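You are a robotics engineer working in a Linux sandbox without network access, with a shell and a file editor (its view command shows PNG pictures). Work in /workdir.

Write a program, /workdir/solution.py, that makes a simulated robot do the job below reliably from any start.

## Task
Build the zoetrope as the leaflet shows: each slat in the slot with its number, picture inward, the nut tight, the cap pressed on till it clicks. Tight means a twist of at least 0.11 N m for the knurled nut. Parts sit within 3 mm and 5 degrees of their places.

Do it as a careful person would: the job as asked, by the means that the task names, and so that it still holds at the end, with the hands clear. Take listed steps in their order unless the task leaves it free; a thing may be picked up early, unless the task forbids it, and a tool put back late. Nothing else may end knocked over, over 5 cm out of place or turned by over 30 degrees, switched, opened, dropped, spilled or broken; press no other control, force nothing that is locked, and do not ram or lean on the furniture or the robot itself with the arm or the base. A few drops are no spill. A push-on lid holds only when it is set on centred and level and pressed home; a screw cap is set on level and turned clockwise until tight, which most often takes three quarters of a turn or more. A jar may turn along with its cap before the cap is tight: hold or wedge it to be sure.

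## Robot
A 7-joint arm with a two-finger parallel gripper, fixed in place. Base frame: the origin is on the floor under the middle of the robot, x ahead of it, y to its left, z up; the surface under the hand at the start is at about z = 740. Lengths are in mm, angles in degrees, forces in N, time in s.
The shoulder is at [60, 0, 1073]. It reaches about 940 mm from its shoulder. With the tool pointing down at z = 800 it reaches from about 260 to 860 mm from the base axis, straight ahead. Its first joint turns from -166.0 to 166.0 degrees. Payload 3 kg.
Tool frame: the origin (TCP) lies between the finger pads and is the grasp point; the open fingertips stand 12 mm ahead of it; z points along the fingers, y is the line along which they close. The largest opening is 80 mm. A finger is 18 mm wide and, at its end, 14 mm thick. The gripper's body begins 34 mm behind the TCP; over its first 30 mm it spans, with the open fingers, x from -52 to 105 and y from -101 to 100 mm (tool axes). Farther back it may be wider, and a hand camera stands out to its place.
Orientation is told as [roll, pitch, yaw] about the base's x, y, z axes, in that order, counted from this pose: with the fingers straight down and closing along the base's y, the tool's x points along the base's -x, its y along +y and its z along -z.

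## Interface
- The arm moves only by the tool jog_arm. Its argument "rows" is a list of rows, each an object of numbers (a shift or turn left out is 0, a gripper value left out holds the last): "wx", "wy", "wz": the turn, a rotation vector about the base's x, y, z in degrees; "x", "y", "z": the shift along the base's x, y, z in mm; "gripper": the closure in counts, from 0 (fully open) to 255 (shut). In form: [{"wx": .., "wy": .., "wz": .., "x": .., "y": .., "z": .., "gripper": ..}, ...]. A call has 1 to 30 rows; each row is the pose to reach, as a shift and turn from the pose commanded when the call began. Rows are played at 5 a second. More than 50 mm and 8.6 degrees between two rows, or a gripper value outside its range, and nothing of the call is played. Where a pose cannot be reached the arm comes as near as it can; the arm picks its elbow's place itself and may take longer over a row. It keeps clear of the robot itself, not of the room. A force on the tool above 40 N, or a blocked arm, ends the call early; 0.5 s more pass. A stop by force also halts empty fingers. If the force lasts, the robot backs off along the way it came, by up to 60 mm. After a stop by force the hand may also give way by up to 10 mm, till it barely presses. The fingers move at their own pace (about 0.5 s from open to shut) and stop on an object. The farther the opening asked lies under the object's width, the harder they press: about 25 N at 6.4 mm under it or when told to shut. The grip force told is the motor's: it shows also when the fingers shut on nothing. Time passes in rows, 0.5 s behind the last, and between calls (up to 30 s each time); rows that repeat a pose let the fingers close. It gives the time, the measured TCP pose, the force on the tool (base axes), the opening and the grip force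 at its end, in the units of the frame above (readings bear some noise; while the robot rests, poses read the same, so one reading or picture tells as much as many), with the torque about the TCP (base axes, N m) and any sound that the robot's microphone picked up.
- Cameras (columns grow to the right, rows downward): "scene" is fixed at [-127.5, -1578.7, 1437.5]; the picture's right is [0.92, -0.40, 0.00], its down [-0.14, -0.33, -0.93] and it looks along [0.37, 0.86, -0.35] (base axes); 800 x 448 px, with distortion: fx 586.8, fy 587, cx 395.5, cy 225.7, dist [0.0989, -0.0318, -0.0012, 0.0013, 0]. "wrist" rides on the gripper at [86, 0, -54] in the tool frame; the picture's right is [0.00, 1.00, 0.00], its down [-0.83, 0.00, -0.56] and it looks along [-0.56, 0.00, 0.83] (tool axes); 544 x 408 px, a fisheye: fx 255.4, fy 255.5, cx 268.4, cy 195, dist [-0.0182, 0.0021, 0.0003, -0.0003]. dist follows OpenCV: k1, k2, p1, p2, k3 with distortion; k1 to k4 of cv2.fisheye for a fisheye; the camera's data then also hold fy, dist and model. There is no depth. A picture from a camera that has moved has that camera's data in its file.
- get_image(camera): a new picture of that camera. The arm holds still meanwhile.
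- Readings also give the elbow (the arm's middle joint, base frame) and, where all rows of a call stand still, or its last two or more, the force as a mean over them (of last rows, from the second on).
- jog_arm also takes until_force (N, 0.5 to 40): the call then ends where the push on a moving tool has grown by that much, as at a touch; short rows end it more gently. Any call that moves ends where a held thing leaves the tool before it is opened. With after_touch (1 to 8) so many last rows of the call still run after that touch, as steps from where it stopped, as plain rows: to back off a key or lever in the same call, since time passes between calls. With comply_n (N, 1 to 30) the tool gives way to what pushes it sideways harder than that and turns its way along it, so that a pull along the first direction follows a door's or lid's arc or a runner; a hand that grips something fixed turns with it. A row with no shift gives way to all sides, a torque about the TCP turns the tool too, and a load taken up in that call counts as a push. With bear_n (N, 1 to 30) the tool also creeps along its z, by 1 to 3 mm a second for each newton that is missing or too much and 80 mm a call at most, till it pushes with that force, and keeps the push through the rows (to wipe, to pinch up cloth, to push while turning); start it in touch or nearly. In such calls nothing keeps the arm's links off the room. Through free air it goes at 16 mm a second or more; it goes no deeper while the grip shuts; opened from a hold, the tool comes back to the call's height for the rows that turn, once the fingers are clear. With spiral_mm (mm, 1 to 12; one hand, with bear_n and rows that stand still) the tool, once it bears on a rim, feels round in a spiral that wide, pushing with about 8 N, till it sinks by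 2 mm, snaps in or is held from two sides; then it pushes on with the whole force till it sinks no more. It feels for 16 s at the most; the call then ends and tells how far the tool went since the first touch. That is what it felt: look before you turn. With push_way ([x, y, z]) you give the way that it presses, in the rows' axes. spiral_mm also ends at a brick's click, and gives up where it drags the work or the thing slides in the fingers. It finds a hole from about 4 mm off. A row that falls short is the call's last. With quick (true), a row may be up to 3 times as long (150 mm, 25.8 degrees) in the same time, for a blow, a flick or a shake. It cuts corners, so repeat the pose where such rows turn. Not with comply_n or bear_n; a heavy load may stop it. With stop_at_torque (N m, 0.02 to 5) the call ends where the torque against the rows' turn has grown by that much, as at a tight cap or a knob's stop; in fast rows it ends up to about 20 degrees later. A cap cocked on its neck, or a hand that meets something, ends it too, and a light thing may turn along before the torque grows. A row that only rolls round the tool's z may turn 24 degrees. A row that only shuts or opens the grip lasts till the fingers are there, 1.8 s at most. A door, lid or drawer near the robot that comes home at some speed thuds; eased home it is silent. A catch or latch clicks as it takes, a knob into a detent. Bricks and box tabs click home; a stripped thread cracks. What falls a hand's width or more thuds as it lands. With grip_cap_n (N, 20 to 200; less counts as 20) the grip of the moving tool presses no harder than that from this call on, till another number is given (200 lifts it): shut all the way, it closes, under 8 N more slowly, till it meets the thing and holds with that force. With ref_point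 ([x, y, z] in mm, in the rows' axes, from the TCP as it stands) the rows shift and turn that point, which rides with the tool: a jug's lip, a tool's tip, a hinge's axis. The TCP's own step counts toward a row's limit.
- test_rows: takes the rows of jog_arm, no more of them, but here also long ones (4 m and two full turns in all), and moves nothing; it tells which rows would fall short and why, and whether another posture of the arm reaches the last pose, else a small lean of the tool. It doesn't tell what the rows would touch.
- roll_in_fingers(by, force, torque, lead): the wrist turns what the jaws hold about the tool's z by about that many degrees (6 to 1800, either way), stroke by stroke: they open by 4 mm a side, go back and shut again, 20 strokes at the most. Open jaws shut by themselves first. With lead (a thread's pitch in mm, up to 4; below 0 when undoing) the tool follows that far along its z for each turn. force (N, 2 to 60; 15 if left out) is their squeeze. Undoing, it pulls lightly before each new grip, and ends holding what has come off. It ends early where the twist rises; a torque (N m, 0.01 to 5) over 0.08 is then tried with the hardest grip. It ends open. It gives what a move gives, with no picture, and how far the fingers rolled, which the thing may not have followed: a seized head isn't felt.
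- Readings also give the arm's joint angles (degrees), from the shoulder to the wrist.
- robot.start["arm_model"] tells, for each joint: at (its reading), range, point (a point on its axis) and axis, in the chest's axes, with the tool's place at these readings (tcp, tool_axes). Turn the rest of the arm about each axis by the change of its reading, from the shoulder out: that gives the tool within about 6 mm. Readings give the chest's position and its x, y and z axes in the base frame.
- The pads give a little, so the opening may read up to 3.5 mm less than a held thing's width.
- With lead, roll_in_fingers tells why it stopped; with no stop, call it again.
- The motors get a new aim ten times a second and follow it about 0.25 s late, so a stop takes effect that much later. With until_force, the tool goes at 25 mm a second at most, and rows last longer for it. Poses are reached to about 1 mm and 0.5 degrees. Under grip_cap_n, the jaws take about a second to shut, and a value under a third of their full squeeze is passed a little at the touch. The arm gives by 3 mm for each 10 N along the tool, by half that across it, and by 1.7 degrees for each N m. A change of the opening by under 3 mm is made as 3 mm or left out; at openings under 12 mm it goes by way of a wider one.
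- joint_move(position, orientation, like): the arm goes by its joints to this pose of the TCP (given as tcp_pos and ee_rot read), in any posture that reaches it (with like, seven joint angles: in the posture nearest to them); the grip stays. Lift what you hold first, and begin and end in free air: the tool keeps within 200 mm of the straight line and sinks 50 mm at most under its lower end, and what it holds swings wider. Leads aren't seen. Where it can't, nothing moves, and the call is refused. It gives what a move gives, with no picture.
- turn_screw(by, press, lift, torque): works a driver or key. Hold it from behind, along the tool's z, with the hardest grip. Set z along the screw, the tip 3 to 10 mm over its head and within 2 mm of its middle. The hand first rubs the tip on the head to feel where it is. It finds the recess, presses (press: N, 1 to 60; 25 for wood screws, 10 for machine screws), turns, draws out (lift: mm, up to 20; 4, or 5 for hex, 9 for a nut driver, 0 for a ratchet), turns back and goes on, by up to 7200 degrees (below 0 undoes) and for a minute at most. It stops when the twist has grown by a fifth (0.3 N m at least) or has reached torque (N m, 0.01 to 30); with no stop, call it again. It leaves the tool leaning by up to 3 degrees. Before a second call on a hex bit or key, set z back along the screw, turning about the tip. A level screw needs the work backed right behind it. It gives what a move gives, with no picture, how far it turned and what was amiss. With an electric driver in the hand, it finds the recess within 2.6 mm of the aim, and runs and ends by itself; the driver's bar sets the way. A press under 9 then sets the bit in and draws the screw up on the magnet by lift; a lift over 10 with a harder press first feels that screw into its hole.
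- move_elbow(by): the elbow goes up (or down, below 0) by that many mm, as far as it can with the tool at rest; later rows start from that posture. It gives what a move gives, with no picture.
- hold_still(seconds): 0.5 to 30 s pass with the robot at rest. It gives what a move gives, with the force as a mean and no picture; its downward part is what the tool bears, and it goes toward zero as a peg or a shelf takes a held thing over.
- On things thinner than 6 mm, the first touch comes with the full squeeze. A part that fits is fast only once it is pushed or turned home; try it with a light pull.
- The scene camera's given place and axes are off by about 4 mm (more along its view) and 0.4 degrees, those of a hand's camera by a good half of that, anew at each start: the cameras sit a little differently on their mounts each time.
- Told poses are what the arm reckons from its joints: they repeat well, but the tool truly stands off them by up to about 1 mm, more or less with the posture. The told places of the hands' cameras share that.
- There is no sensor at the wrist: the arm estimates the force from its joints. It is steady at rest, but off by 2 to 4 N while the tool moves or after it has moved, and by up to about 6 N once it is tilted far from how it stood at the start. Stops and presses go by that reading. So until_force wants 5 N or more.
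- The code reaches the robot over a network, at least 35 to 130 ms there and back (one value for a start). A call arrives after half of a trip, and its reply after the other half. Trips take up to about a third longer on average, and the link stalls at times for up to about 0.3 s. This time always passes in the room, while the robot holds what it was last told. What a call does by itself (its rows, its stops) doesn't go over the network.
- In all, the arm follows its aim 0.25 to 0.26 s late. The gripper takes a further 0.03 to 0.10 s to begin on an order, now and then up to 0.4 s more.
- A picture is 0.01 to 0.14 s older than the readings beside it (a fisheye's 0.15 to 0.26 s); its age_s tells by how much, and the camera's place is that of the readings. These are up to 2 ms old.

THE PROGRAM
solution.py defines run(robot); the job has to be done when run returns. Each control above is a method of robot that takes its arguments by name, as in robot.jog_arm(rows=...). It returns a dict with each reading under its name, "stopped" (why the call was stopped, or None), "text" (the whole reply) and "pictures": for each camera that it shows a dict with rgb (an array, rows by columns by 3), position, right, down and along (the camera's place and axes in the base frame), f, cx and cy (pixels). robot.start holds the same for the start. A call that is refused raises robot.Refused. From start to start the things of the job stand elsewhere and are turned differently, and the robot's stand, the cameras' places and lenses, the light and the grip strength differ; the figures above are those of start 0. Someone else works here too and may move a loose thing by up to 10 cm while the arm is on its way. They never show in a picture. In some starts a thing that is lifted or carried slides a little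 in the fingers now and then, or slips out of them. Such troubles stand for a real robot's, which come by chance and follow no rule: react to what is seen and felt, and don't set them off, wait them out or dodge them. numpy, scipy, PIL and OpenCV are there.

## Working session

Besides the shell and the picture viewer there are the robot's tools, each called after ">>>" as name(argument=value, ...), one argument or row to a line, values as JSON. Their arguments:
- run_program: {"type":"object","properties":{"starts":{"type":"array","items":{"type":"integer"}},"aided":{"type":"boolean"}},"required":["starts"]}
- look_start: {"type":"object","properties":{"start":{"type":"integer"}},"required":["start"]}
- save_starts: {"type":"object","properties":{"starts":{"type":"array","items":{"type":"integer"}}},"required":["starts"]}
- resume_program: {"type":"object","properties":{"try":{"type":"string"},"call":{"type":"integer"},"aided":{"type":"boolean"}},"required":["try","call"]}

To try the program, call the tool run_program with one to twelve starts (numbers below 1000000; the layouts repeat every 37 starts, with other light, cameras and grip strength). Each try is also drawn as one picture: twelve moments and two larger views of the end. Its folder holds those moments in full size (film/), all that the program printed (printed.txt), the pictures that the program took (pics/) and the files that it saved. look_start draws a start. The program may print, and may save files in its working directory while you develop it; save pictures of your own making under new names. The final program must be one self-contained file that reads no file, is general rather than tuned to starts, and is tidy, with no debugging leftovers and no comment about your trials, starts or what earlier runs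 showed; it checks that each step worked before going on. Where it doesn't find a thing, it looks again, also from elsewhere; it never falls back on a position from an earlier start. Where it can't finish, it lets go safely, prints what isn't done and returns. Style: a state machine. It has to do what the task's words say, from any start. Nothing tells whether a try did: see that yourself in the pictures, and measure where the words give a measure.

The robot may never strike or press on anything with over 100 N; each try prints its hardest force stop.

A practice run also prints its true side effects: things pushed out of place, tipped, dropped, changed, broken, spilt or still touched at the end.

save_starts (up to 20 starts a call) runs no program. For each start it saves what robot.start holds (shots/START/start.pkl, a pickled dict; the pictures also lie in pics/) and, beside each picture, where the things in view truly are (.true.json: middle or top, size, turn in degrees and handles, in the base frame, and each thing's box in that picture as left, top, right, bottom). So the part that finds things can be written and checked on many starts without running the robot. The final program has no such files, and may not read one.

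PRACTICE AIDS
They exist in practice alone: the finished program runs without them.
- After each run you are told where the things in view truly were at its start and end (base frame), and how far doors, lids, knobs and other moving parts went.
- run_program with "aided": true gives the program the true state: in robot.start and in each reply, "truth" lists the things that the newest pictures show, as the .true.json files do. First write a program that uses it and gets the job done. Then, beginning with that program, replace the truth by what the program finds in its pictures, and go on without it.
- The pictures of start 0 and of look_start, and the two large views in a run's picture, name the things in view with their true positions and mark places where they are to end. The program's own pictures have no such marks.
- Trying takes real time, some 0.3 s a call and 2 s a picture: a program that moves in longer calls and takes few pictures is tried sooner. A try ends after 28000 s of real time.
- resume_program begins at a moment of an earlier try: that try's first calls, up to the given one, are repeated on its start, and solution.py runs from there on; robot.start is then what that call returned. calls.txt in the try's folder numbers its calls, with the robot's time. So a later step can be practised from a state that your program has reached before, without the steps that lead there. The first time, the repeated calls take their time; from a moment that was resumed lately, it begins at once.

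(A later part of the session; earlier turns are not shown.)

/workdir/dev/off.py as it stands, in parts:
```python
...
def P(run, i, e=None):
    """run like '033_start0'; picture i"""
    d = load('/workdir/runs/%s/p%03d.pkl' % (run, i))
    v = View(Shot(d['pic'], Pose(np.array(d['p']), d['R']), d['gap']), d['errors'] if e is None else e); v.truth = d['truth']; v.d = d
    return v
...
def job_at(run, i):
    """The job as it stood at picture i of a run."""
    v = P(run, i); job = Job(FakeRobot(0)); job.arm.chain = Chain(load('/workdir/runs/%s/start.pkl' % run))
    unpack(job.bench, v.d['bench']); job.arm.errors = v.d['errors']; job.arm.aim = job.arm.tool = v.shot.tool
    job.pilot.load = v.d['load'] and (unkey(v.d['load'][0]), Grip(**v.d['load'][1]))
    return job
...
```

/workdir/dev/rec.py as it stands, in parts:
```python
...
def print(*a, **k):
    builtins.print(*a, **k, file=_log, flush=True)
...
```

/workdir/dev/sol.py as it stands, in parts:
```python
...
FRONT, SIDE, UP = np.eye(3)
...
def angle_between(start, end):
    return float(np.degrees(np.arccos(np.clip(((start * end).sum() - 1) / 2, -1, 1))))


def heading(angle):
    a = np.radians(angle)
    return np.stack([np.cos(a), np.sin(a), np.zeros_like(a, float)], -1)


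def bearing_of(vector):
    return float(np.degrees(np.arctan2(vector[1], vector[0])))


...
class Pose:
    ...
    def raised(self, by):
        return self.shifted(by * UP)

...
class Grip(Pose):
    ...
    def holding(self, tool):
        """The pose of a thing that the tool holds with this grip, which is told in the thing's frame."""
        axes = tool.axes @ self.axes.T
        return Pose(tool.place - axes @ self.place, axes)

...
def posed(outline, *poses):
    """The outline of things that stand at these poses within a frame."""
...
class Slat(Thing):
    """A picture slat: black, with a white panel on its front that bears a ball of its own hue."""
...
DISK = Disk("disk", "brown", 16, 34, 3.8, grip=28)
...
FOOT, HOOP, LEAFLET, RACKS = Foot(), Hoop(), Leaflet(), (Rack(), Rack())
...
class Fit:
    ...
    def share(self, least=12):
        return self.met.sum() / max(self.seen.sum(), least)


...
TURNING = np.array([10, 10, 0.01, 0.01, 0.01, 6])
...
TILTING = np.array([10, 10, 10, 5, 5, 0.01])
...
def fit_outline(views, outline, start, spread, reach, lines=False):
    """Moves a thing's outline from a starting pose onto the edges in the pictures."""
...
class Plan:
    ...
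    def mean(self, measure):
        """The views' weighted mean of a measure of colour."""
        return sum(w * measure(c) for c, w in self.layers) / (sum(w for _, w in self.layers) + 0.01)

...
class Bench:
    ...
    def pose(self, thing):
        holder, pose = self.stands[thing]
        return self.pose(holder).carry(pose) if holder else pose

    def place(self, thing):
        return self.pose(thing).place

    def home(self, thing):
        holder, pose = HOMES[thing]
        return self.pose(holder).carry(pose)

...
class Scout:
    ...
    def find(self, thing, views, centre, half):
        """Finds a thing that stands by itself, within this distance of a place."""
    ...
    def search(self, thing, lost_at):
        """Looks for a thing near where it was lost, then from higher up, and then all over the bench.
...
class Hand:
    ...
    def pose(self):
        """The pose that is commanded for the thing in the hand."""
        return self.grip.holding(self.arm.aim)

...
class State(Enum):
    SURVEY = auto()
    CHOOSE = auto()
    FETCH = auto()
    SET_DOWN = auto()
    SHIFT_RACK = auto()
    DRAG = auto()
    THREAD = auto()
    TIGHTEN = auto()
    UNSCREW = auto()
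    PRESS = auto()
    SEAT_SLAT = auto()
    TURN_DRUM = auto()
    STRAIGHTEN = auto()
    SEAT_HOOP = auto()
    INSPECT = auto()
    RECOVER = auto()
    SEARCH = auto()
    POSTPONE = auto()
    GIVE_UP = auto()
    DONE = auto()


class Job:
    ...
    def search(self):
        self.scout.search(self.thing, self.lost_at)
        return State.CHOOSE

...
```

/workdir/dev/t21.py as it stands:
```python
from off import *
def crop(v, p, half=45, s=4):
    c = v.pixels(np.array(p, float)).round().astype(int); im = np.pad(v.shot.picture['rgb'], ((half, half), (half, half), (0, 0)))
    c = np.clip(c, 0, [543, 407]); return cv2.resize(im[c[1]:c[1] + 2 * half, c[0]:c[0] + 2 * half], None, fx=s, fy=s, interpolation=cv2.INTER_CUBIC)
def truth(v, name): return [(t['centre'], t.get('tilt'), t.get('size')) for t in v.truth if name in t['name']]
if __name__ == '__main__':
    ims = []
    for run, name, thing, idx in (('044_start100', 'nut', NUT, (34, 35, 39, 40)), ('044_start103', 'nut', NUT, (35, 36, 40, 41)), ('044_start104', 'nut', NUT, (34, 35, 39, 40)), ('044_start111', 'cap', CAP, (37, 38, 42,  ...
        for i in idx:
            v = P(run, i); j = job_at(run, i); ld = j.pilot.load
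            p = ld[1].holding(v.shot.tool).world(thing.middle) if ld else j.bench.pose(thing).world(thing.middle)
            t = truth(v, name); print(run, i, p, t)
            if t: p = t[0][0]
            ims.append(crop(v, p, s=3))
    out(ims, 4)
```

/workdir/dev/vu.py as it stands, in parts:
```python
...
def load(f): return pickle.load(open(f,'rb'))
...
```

```bash
cd /workdir/dev; cat > t43.py <<E
from t21 import *
import re
R=[]
for f in sorted(glob.glob('/workdir/runs/05[2-7]*/log.txt')):
    run=f.split('/')[-2]; L=open(f).read().split('\n')
    for k,l in enumerate(L):
        if not l.startswith('SEAT_HOOP'): continue
        i=int(re.search(r' p=(\d+)',l)[1]); nx=[m for m in L[k+1:k+8] if not m.startswith('   ')]
        if not nx or not nx[0].startswith('INSPECT'): continue
        o=[]
        for ii in (i,i+1):
            v=P(run,ii); j=job_at(run,ii); drum=j.bench.pose(DISK)
            fd=fit_outline([v], posed(Slat.head, *DISK.slots), drum, TURNING, 5)
            hp=j.pilot.load[1].holding(v.shot.tool); fh=fit_outline([v], HOOP.outline, hp, TILTING, 7)
            o.append((fd.pose.place-drum.place)[:2]); s2='drum %s %.2f corr %s %.1f sh %.2f'%(o[-1].round(1), fd.share(), (fh.pose.place-hp.place).round(1), angle_between(fh.pose.axes,hp.axes), fh.share())
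        vs=[P(run,i+2),P(run,i+3)]; j=job_at(run,i+3); old=j.bench.place(DISK); j.scout.find(DISK, vs, j.bench.place(DISK), 20); home=j.bench.home(HOOP)
        fit = fit_outline(vs, HOOP.outline, home.raised(2), TILTING, 7); e=(fit.pose.place-home.place)[:2]
        rad=heading(bearing_of(v.shot.tool.place-home.place)); loc=np.array([e@rad[:2], e@np.cross(UP,rad)[:2]])
        R.append(np.r_[e,o[0],o[1],loc,(j.bench.place(DISK)-old)[:2]])
        print(run[-3:], 'final', e.round(1), 'loc', loc.round(1), s2, 'moved', R[-1][-2:].round(1))
R=np.array(R); print(R.mean(0), R.std(0)); print((R[:,:2]+R[:,4:6]).std(0), (R[:,:2]+R[:,2:4]).std(0), (R[:,:2]+R[:,-2:]).std(0))
E
python3 t43.py
```

```text
112 final [ 0.3 -0.3] loc [0.1 0.4] drum [-1.1  0.5] 0.65 corr [ 0.7 -0.1  0.4] 0.3 sh 0.98 moved [0.2 0.1]
114 final [ 0.1 -1. ] loc [-0.8 -0.6] drum [-0.3  2.9] 0.53 corr [0.4 0.2 0.1] 0.2 sh 0.98 moved [ 0.1 -0. ]
115 final [0.1 0.5] loc [ 0.2 -0.4] drum [0.2 0.8] 0.64 corr [ 0.1  0.2 -0.3] 0.1 sh 0.99 moved [-0.2  0. ]
118 final [ 0.6 -1.3] loc [0.2 1.4] drum [-0.8  0.3] 0.62 corr [-0.8 -0.3 -0.2] 0.3 sh 0.98 moved [ 0.  -0.1]
120 final [-0.   0.2] loc [-0.2  0.1] drum [ 2.1 -1.6] 0.54 corr [0.5 0.7 2.1] 1.5 sh 0.70 moved [-0.  -0.1]
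120 final [-1.  1.] loc [-1.3 -0.4] drum [ 2.3 -1.8] 0.56 corr [0.5 1.3 0.9] 2.3 sh 0.96 moved [0.  0.3]
120 final [ 0.6 -0.3] loc [0.6 0.3] drum [ 0.4 -3.9] 0.37 corr [-0.3  0.1  0.3] 0.2 sh 0.96 moved [-0.1  0.1]
120 final [0.9 1.4] loc [-0.8  1.5] drum [ 2.1 -0.8] 0.53 corr [-0.6  0.1  0.3] 0.3 sh 0.60 moved [-0.2 -0.2]
120 final [0.4 0.6] loc [-0.3  0.7] drum [-1.  -6.7] 0.35 corr [ 0.9  0.2 -0.1] 0.1 sh 0.98 moved [-0.1  0.3]
120 final [-0.8  2.2] loc [-2.3  0.6] drum [ 4.1 -1.1] 0.40 corr [-0.1  1.  -0.9] 1.3 sh 0.68 moved [-0.1 -0.1]
121 final [ 0.1 -1. ] loc [-1.   0.2] drum [-2.1  1.9] 0.61 corr [-0.4 -0.4 -0.4] 0.2 sh 0.92 moved [0.1 0. ]
122 final [-0.5 -0.7] loc [-0.7  0.5] drum [-0.9  2.3] 0.51 corr [-0.4 -0.5  0.2] 0.4 sh 0.55 moved [0.  0.1]
123 final [-0.8 -0.7] loc [-1.   0.1] drum [0.9 0.1] 0.62 corr [ 0.1 -0.2 -0.7] 0.1 sh 0.98 moved [-0.1  0.1]
124 final [0.6 0.3] loc [ 0.1 -0.7] drum [-1.8  0.8] 0.61 corr [ 0.2 -0.5  0.5] 0.1 sh 0.95 moved [ 0.1 -0.1]
124 final [ 0.3 -0.3] loc [-0.4 -0.2] drum [-1.6  0.9] 0.61 corr [ 0.1 -0.2  0. ] 0.2 sh 0.94 moved [ 0.  -0.3]
125 final [-0.6  0.2] loc [-0.5 -0.4] drum [ 1.7 -1.3] 0.49 corr [-1.9 -0.3 -1.9] 3.6 sh 0.42 moved [ 0.1 -0.2]
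126 final [-0.6 -0. ] loc [-0.5 -0.3] drum [ 1.5 -0.4] 0.57 corr [ 0.1  0.2 -0.3] 0.1 sh 0.97 moved [ 0.  -0.1]
127 final [-1.  -0.6] loc [-0.9 -0.6] drum [2.  1.1] 0.61 corr [-0.5  0.3  0.3] 0.1 sh 0.97 moved [-0.2 -0.1]
128 final [-1.  -0.5] loc [-0.5 -1. ] drum [ 2.9 -0. ] 0.55 corr [0.5 0.2 0.4] 0.1 sh 0.96 moved [-0.1  0. ]
129 final [-0.8  0.2] loc [-0.4 -0.7] drum [ 0.8 -1.1] 0.65 corr [ 0.3 -0.1  0.4] 0.2 sh 0.79 moved [ 0.1 -0.1]
130 final [ 0.4 -1.2] loc [-1.3 -0.1] drum [-1.2  1.2] 0.61 corr [ 0.2 -0.3  0.3] 0.2 sh 0.91 moved [-0.2  0.1]
131 final [ 0.8 -0.3] loc [-0.8 -0.3] drum [-1.4  0.4] 0.65 corr [-0.  -0.5 -0.2] 0.0 sh 0.98 moved [ 0.2 -0.1]
132 final [-1.2  0.5] loc [-0.8 -1.1] drum [ 0.6 -0.6] 0.58 corr [0.6 0.2 0.1] 0.3 sh 0.97 moved [-0.2 -0.1]
133 final [-0.7 -0.5] loc [-0.3 -0.7] drum [ 1.6 -0.1] 0.59 corr [ 0.  -0.4 -0.5] 0.2 sh 0.97 moved [ 0.  -0.2]
134 final [-1.8  0.4] loc [-1.8 -0.2] drum [2.1 0.1] 0.55 corr [-0.7  0.1  0.5] 0.2 sh 0.96 moved [-0.1  0.2]
134 final [-0.5 -0. ] loc [-0.5 -0. ] drum [ 1.1 -0.8] 0.55 corr [-0.2 -0.  -0.1] 0.1 sh 0.95 moved [ 0.2 -0.1]
135 final [-0.   0.4] loc [ 0.4 -0.2] drum [-2.4  1.5] 0.55 corr [-0.6 -0.2  0.7] 0.3 sh 0.98 moved [-0.  -0.1]
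136 final [-0.4  0.2] loc [-0.1  0.4] drum [2.3 0.1] 0.55 corr [-0.4  0.1  0.1] 0.2 sh 0.98 moved [-0.   0.1]
137 final [-0.2 -0.3] loc [-0.3 -0.2] drum [1.2 2.8] 0.59 corr [-0.1 -0.7 -0.3] 0.1 sh 0.97 moved [0.3 0.1]
138 final [ 0.1 -1.1] loc [-0.9 -0.6] drum [0.  2.7] 0.59 corr [ 0.  -0.2  0.4] 0.2 sh 0.97 moved [-0. -0.]
141 final [ 0.5 -0. ] loc [ 0.3 -0.3] drum [1.4 0.3] 0.58 corr [ 0.5 -0.6  0.7] 0.1 sh 0.97 moved [-0.  -0.1]
142 final [-0.8  0.2] loc [-0.4  0.7] drum [ 1.1 -0.2] 0.60 corr [-0.1 -0.6  0.9] 0.3 sh 0.94 moved [0.  0.1]
143 final [ 0.8 -0.3] loc [-0.8 -0.2] drum [-0.4  0.4] 0.62 corr [ 0.8 -0.7 -0.1] 0.2 sh 1.00 moved [-0. -0.]
144 final [-0.7 -0.4] loc [-0.7  0.3] drum [0.2 2.2] 0.61 corr [-0.2 -0.3 -0.5] 0.1 sh 0.98 moved [0.1 0.1]
145 final [-1.  -0.6] loc [ 0.  -1.2] drum [ 1.4 -0.6] 0.63 corr [ 0.2 -0.2 -0.6] 0.1 sh 0.98 moved [-0.1 -0. ]
146 final [0.6 1. ] loc [-0.8  0.9] drum [ 1.4 -1.2] 0.63 corr [-1.  -1.6 -1.2] 2.0 sh 0.55 moved [ 0. -0.]
147 final [-0.7  0.3] loc [-0.7 -0.2] drum [-0.  -0.5] 0.65 corr [0.2 0.2 0.5] 0.2 sh 0.97 moved [-0.  0.]
148 final [-0.3 -1.3] loc [-0.6 -1.2] drum [1.1 1. ] 0.54 corr [-0.1 -0.2 -0. ] 0.1 sh 0.97 moved [-0.1  0.1]
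149 final [ 0.2 -0.1] loc [-0.1  0.2] drum [-0.8 -0.2] 0.67 corr [0.4 0.1 1.8] 1.4 sh 0.97 moved [-0.   0.1]
150 final [-0.6 -0.5] loc [-0.5 -0.6] drum [1.7 1. ] 0.66 corr [-0.3 -0.6 -0.5] 0.1 sh 0.97 moved [0.2 0.3]
151 final [-0.1 -1. ] loc [-0.9 -0.4] drum [0.2 1.6] 0.52 corr [-0.4 -0.3  0.1] 0.2 sh 0.98 moved [0.1 0.1]
152 final [0.1 2. ] loc [ 1.3 -1.5] drum [-0.6  1.4] 0.65 corr [-0.1 -0.3  0.5] 0.3 sh 0.99 moved [ 0.1 -0.3]
152 final [0.2 0.2] loc [-0.  -0.3] drum [-0.7  1.1] 0.66 corr [ 0.4  0.5 -0.6] 0.1 sh 0.99 moved [-0.1 -0.4]
153 final [-0.2 -0.4] loc [ 0.  -0.5] drum [ 1.6 -0.2] 0.58 corr [-0.1  0.   0.1] 0.2 sh 0.95 moved [-0.  -0.1]
154 final [ 1.  -0.1] loc [-0.6 -0.8] drum [-1.2  0.9] 0.60 corr [-0.  -0.7  0.6] 0.3 sh 0.96 moved [-0.1  0.1]
155 final [-0.3 -0.5] loc [0.5 0.3] drum [-0.3  0.2] 0.61 corr [-0.1  0.7  0.1] 0.1 sh 0.99 moved [ 0.  -0.2]
156 final [-1.3  1.6] loc [-1.8  0.9] drum [1.1 0.1] 0.61 corr [-0.9  1.4  1.3] 1.5 sh 0.63 moved [-0.  0.]
157 final [-1.9  0.3] loc [-1.2 -1.5] drum [ 1.7 -0.9] 0.64 corr [-0.5 -0.4 -0.6] 0.1 sh 0.94 moved [-0.1  0.1]
158 final [ 0.6 -1.1] loc [-1.2 -0.3] drum [-0.5  0.2] 0.62 corr [ 0.  -0.1  0.1] 0.2 sh 0.95 moved [-0.2 -0.2]
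159 final [ 0.4 -0.9] loc [-0.8 -0.4] drum [-1.6  1.7] 0.53 corr [-0.4  0.1 -0.4] 0.2 sh 0.93 moved [0.  0.1]
[-0.2  -0.07  0.35  0.23  0.45  0.17 -0.52 -0.17 -0.01 -0.01] [0.69 0.8  1.42 1.26 1.44 1.62 0.65 0.66 0.11 0.15]
[1.19 1.5 ] [1.2  1.11] [0.7 0.8]
```

```bash
cd /workdir; ls; wc -l src/*
```

```text
build.sh
data
dev
pics
runs
shots
solution.py
src
src_039
src_044
src_052
src_053
src_057
src_old
start0
t1.py
tmp
tools_montage.py
   201 src/10_head.py
   348 src/15_kit.py
    82 src/20_view.py
   169 src/30_arm.py
    80 src/40_calib.py
   107 src/50_edges.py
   161 src/60_spot.py
   117 src/65_hunt.py
   141 src/70_bench.py
   124 src/75_pilot.py
   325 src/78_scout.py
   208 src/80_plan.py
   116 src/85_hand.py
   497 src/90_job.py
  2676 total
```

```bash
cd /workdir; sed -n 1,420p src/90_job.py
```

```text
# ---------------------------------------------------------------- the job

class State(Enum):
    SURVEY = auto()
    CHOOSE = auto()
    FETCH = auto()
    SET_DOWN = auto()
    SHIFT_RACK = auto()
    DRAG = auto()
    THREAD = auto()
    TIGHTEN = auto()
    UNSCREW = auto()
    PRESS = auto()
    SEAT_SLAT = auto()
    TURN_DRUM = auto()
    STRAIGHTEN = auto()
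    SEAT_HOOP = auto()
    INSPECT = auto()
    RECOVER = auto()
    SEARCH = auto()
    POSTPONE = auto()
    GIVE_UP = auto()
    DONE = auto()


class Job:
    """The state machine: each state is the method of its name, which returns the next state."""
    PATIENCE, ROUNDS = 80, 20

    def __init__(self, robot):
        self.arm, self.bench = Arm(robot), Bench()
        self.pilot, self.planner = Pilot(self.arm, self.bench), Planner(self.arm, self.bench)
        self.scout, self.hand = Scout(self.arm, self.bench, self.pilot), Hand(self.arm, self.bench, self.pilot)
        self.thing = None
        self.lost_at = None
        self.trouble = "it takes too many steps"
        self.slats_upright = False
        self.asides = {}
        self.counts = Counter()
        self.dragged = {rack: np.zeros(3) for rack in RACKS}

    def run(self, state=State.SURVEY):
        while state is not State.DONE:
            if self.count("steps", self.bench.next) > self.PATIENCE:
                state = State.GIVE_UP
            state = self.step(state)

    def step(self, state):
        try:
            return getattr(self, state.name.lower())()
        except Lost as trouble:
            self.trouble, self.thing, self.lost_at = trouble, trouble.thing, None
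            return State.SEARCH
        except Setback as trouble:
            self.trouble = trouble
            return State.RECOVER
        except GiveUp as trouble:
            self.trouble = trouble
            return State.POSTPONE

    def count(self, *key):
        """How often this has come up, this time included."""
        self.counts[key] += 1
        return self.counts[key]

    def survey(self):
        self.scout.survey(17 * (self.count("survey") % 3 - 1))
        return State.CHOOSE

    def choose(self):
        """Goes on with the next thing, or first sees to one that the drum would be in the way of."""
        bench, self.thing = self.bench, self.hand.thing or self.bench.next
        if not len(bench.free_spots):
            return State.SURVEY
        if self.hand.thing:
            return self.placing()
        if self.thing is None:
            return State.INSPECT
        if self.thing is CAP and bench.knows(CAP) and bench.holder(CAP):
            return State.PRESS
        if self.thing is HOOP and not self.slats_upright and bench.knows(HOOP) and not bench.lies_askew(HOOP):
            return State.STRAIGHTEN
        return self.look_ahead() or State.FETCH

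    def look_ahead(self):
        """The state that sees to a later thing which is out of place or would get hard to take, if there is one."""
        bench, planner = self.bench, self.planner
        ahead = SLATS[self.thing.number:] if self.thing in SLATS else (COLLAR, NUT, CAP) if self.thing is DISK else ()
        for later in ahead:
            if not bench.knows(later) or later in (*bench.done, *bench.postponed) or self.counts["ahead", later] > 2:
                continue
            if later in STACK:
                state = not planner.is_handy(later) and State.FETCH
            elif self.thing is SLATS[0]:
                state = not planner.is_handy(later) and State.SHIFT_RACK
            else:
                state = (bench.lies_askew(later) or planner.gets_cramped(later)) and State.FETCH
            if state:
                self.thing = later
                self.count("ahead", later)
                return state
        return None

    def placing(self):
        """The state that puts down what is held."""
        if self.thing in SLATS:
            return State.SEAT_SLAT
        if self.thing is not self.bench.next or not self.hand.grip.true:
            return State.SET_DOWN
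        if self.thing is HOOP:
            return State.SEAT_HOOP if self.slats_upright else State.SET_DOWN
        return State.THREAD

    # Taking things up and putting them aside

    def fetch(self):
        bench, planner, thing = self.bench, self.planner, self.thing
        if not bench.knows(thing) or (bench.lies_askew(thing) and thing is not self.scout.just_found):
            raise Lost(thing)
        grip = planner.direct_grip(thing) if thing in SLATS else planner.grip(thing)
        if grip is None and thing in SLATS:
            can_turn = thing is bench.next and bench.slats_in(DISK) and not bench.lies_askew(thing)
            if can_turn and planner.true_grip(thing) and self.count("turn", thing) < 3:
                return State.TURN_DRUM
            grip = planner.passing_grip(thing)
        if grip is None:
            return State.DRAG if bench.lies_askew(thing) else State.SHIFT_RACK
        if thing in SLATS and not grip.true:
            self.scout.check_spindle(*self.scout.look_over(bench.place(DISK), 230, (90,)))
        pose, grip = self.look_before_taking(thing, grip)
        if pose is None:
            return State.FETCH
        self.scout.just_found = None
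        if bench.holder(thing) is FOOT:
            bench.lose(thing)
            self.hand.take(thing, pose, grip)
            return State.TIGHTEN if self.count("tighten") % 3 else State.UNSCREW
        self.hand.take(thing, pose, replace(grip, true=False) if thing in STACK and pose.tilt > 1 else grip)
        self.hand.draw_out()
        return self.placing()

    def look_before_taking(self, thing, grip):
        """Measures a thing from close by and hovers over the grip; tells its pose and the grip, unless it has moved."""
        arm, bench, scout = self.arm, self.bench, self.scout
        planned, holder = bench.pose(thing), bench.holder(thing)
        if holder in RACKS:
            pose = scout.check_slat(thing, scout.face_slat(thing, grip))
        else:
            self.pilot.travel(grip.backed(min(thing.rise, 80)))
            if holder:
                scout.check_spindle(arm.look())
            elif not bench.lies_askew(thing):
                scout.check(thing, arm.look())
            pose = bench.pose(thing)
        if apart(bench.place(thing), planned.place) > 5 or angle_between(pose.axes, planned.axes) > 4:
            return None, None
        grip = pose.carry(planned.relate(grip))
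        if holder in RACKS:
            self.pilot.travel(grip.backed(30))
        return pose, grip

    def set_down(self):
        """Puts what is held on the bench, where it can be taken with a better grip."""
        arm, bench, hand, thing = self.arm, self.bench, self.hand, self.thing
        down = self.planner.free_spot(thing, hand.grip)
        if down is None:
            raise GiveUp(f"there is no free place for the {thing.name}")
        self.pilot.travel(down.backed(30))
        hand.check_hold()
        arm.feel(down.backed(0.5), 8, step=4)
        pose = hand.pose
        hand.release(hand.grip.width + 5, 24, rows=6)
        hand.release(down.opening, 21, rows=1)
        stands = thing not in SLATS and min(pose.tilt, 180 if thing in (NUT, CAP) else 180 - pose.tilt) < 40
        standing = upright(at(pose.world(thing.middle), bench.table), pose.facing * (thing is DISK))
        bench.enter(thing, standing if stands else pose)
        return State.CHOOSE

    def drag(self):
        """Slides a thing under the fingertips out of a place where it cannot be gripped."""
        arm, bench, thing = self.arm, self.bench, self.thing
        way = None if bench.holder(thing) else self.planner.drag(thing)
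        if way is None:
            raise GiveUp(f"there is no way to take hold of the {thing.name}")
        self.pilot.travel(way[0].raised(25))
        self.scout.just_found = None
        if arm.feel(way[0].raised(-8), 7):
            for step in way[1:]:
                arm.wipe(step, 8)
            bench.enter(thing, way[-1].carry(way[0].relate(bench.pose(thing))))
        arm.lift(25, step=8)
        return State.CHOOSE

    def shift_rack(self):
        """Drags a rack a little by one of its slats, to make room for the hand."""
        arm, bench = self.arm, self.bench
        shift = self.planner.rack_shift(self.thing, self.dragged)
        if shift is None:
            self.counts["ahead", self.thing] = 3
            return State.DRAG if self.thing is bench.next else State.CHOOSE
        by, slat, grip = shift
        rack = bench.holder(slat)
        pose, grip = self.look_before_taking(slat, grip)
        if pose:
            self.hand.close_on(grip)
            arm.feel(grip.shifted(by), 18, step=2.5)
            moved = at(arm.tool.place - grip.place, 0)
            self.dragged[rack] += moved
            bench.enter(rack, bench.pose(rack).shifted(0.93 * moved))
            self.hand.release(9, 30, rows=5)
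        return State.CHOOSE

    # The parts on the spindle

    def thread(self):
        arm, bench, hand, part = self.arm, self.bench, self.hand, self.thing
        hover = self.planner.over_spindle(part, hand.grip)
        if hover is None:
            return State.SET_DOWN
        self.pilot.travel(hover)
        view = arm.look()
        hand.check_hold()
        if part is not DISK:
            self.scout.check_spindle(view)
        tip = upright(bench.pose(FOOT).world(Foot.SPINDLE * UP), hand.pose.facing)
        if apart(tip.place, hand.pose.place) > 6:
            return State.THREAD
        arm.heard = ""
        if part is CAP:
            hand.feel_in(tip, 12, 5, 8, HOLE_SEARCH)
            hand.release(2 * CAP.radius + 14, 30)
            bench.put(CAP, FOOT, HOMES[CAP][1].raised(1))
            return State.PRESS
        if part is NUT:
            hand.feel_in(tip, 24, 9, 8, HOLE_SEARCH)
            return State.TIGHTEN
        hand.feel_in(tip, 14, 9, 10, HOLE_SEARCH)
        shoulder = upright(at(hand.pose.place, bench.table + Foot.SHOULDER), tip.facing)
        depth = min(shoulder.place[2] - bench.home(part).place[2] - 1.5, hand.grip.place[2] + 7)
        hand.feel_in(shoulder, depth, depth / 2, 10, SHOULDER_SEARCH)
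        return self.leave_on_spindle()

    def leave_on_spindle(self):
        """Lets go of the part and draws the hand clear; a loose one has to show at its place."""
        arm, bench, part = self.arm, self.bench, self.thing
        bench.mount(part)
        if part is DISK:
            bench.enter(DISK, upright(bench.place(DISK), self.hand.pose.facing))
        self.hand.release(2 * part.radius + 14, bench.table + Foot.SPINDLE + 45 - arm.aim.place[2], step=15)
        view = arm.look()
        with suppress(Lost):
            self.scout.check_spindle(view)
        if part.slides and not self.scout.is_home(part, [view]):
            bench.lose(part)
            raise Lost(part)
        return State.CHOOSE

    def tighten(self):
        """Runs the nut down, and then feels that it takes well over the twist that counts as tight."""
        arm, bench = self.arm, self.bench
        highest = bench.home(NUT).place[2] + NUT.grip + 6
        self.pilot.load = None
        for _ in range(5):
            stopped = arm.call("roll_in_fingers", by=720, force=15, torque=0.16, lead=1.0)["stopped"]
            arm.line(replace(arm.aim, place=at(bench.place(FOOT), min(arm.aim.place[2], highest))), step=3)
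            if stopped:
                break
        arm.fingers(0)
        if abs(arm.gap - 2 * NUT.radius) > 5:
            raise Setback("the nut is not on the spindle")
        bench.put(NUT, FOOT, upright((arm.aim.place[2] - NUT.grip - bench.table) * UP))
        if not self.hand.wring(0.16):
            raise Setback("the nut is not tight")
        return self.leave_on_spindle()

    def unscrew(self):
        """Takes off a nut that does not get tight, to look at it on the bench."""
        arm = self.arm
        load, self.pilot.load = self.pilot.load, None
        for _ in range(4):
            if arm.call("roll_in_fingers", by=-720, force=25, lead=-1.0)["stopped"]:
                break
        arm.fingers(0)
        if arm.feel(arm.aim.raised(24), 10):
            raise Setback("the nut does not come off")
        self.pilot.load = load
        return State.SET_DOWN

    def press(self):
        """Presses on the cap with the shut fingers, a little harder with each step, till it clicks."""
        arm, top = self.arm, self.bench.home(CAP).world(CAP.height * UP)
        poke = self.planner.best((Grip.poke(top, yaw) for yaw in YAWS), (FOOT, *STACK), (0, 20))
        if poke is None:
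            raise GiveUp("the cap is out of reach")
        self.pilot.travel(poke.raised(20))
        self.scout.check_spindle(arm.look())
        poke = replace(poke, place=at(self.bench.place(FOOT), poke.place[2]))
        arm.line(poke.raised(12), rest=1)
        if not arm.feel(poke.raised(-4), 8):
            raise Lost(CAP)
        step = min(1.5 * self.count("press"), 4.5)
        for _ in range(int(24 / step)):
            if arm.heard_click or not arm.play(arm.rows_to(arm.aim.raised(-step), rest=2)):
                break
        arm.line(poke.raised(5), step=8)
        if not arm.heard_click:
            raise Setback("the cap does not click")
        return self.leave_on_spindle()

    # The slats

    def seat_slat(self):
        """Stands the slat that is held in its slot or, with a grip that does not fit there, in another for now."""
        arm, bench, hand, slat = self.arm, self.bench, self.hand, self.thing
        stand = self.planner.free_slot(slat, hand.grip)
        if stand is None:
            return State.SET_DOWN
        holder, slot = stand
        depth, true_grip = holder.RIM - holder.FLOOR, hand.grip.true
        for high in (True, False):
            over = bench.pose(holder).carry(slot).raised(depth + 16).carry(hand.grip)
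            self.pilot.travel(high and self.pilot.aloft(over) or over)
            view = arm.look()
            hand.check_hold()
            with nullcontext() if high else suppress(Lost):
                if holder is DISK and true_grip:
                    self.scout.check_spindle(view)
        mouth = bench.pose(holder).carry(slot).raised(depth)
        smooth = hand.feel_in(mouth, depth - 3, 4, 7, SLOT_SEARCH if true_grip else CROSS_SEARCH)
        if not arm.reply["stopped"]:
            arm.lift(-2.5, step=1, rest=3)
        hand.release_slat()
        bench.put(slat, holder, slot)
        self.slats_upright = False
        if not (smooth and true_grip):
            self.measure_leans()
        return State.CHOOSE

    def turn_drum(self):
        """Turns the drum so that the next slots come within reach."""
        turns = np.array([by for by in range(-165, 166, 15) if by])
        gains = self.planner.easy_slats(self.bench.pose(DISK).facing + turns) - abs(turns) / 200
        self.turn_by([turns[i] for i in np.argsort(-gains) if gains[i] > 0])
        return State.CHOOSE

    def turn_by(self, turns):
        """Makes the first of these turns that it can, by a slat that stands in the drum."""
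        arm, bench = self.arm, self.bench
        way = self.planner.drum_turn(turns)
        if way is None:
            raise Setback("the drum cannot be turned as it has to be")
        by, slat, grip = way
        pose, grip = self.look_before_taking(slat, grip)
        if pose:
            drum = bench.pose(DISK)
            self.hand.close_on(grip)
            angles = np.r_[np.linspace(0, by, int(abs(by) / 3) + 2), by, by]
            arm.follow([drum.spun(angle).carry(drum.relate(grip)) for angle in angles])
            bench.enter(DISK, drum.spun(by))
            self.hand.release(8.5, 50, rows=8, step=6)
            self.scout.check_spindle(arm.look())

    def measure_leans(self):
        """How far each seated slat leans outward, and the views that tell it; one that is amiss is looked for."""
        bench = self.bench
        views = self.scout.look_over(bench.place(DISK), 260, (-90, 90), aside=0)
        if not self.scout.find(DISK, views, bench.place(DISK), 20):
            raise Lost(DISK)
        homes = {slat: bench.home(slat) for slat in bench.done if slat in SLATS}
        if not all(abs(slat_lean(views, home)) < 6 for home in homes.values()):
            views += self.scout.look_over(bench.place(DISK), 260, (0, 180), aside=0)
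        leans = {slat: slat_lean(views, home) for slat, home in homes.items()}
        for slat, lean in leans.items():
            if not abs(lean) < 6 and self.count("unseen", slat) < 3:
                bench.lose(slat)
                raise Lost(slat)
        return leans, views

    def straighten(self):
        """Pinches the tops of slats that lean, since the hoop only goes over upright ones.

        Where a pinch has left a slat leaning, the next one is set a little to the other side.
        """
        leans, _ = self.measure_leans()
        fussy = self.count("straighten") < self.ROUNDS
        crooked = [slat for slat, lean in leans.items() if lean > 2 or (fussy and lean < -2)]
        for slat in crooked:
            aside = np.clip(self.asides[slat] + 0.5 * np.sign(leans[slat]), -1.5, 1.5) if slat in self.asides else 0
            pose = self.bench.pose(slat).carry(upright(aside * FRONT))
            grip = self.planner.best(map(pose.carry, slat.pinches), (slat,), (0, 30))
            if grip is None:
                self.turn_by((90, -90, 60, -60))
                break
            self.pilot.travel(grip.backed(25))
            self.arm.line(grip, step=10, rest=1)
            self.hand.release(grip.width, 12, rows=8, step=4)
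            self.asides[slat] = aside
        self.slats_upright = not crooked
        return State.CHOOSE

    # The hoop

    def seat_hoop(self):
        arm, bench, hand = self.arm, self.bench, self.hand
        away = at(hand.pose.place - bench.place(DISK), 0)
        if hand.pose.place[2] < bench.place(DISK)[2]:
            hand.bring(hand.pose.shifted(unit(away) * max(0, 215 - np.linalg.norm(away))), step=8)
        grips = (upright(bench.home(HOOP).place + 24 * UP, yaw).carry(hand.grip) for yaw in YAWS)
        hover = self.planner.best((replace(grip, cost=abs(apart(grip.place, arm.chain.shoulder) - 540) / 20)
                                   for grip in grips), SLATS, (0, -24))
        if hover is None:
            return State.SET_DOWN
        self.pilot.travel(hover)
        for gap in (19, 15):
            view = arm.look()
            hand.check_hold()
            self.scout.check_drum(view)
            fit = fit_outline([view], HOOP.outline, hand.pose, TILTING, 7)
            if fit.share(40) < 0.3:
                raise Setback("the hoop does not show in the hand")
```

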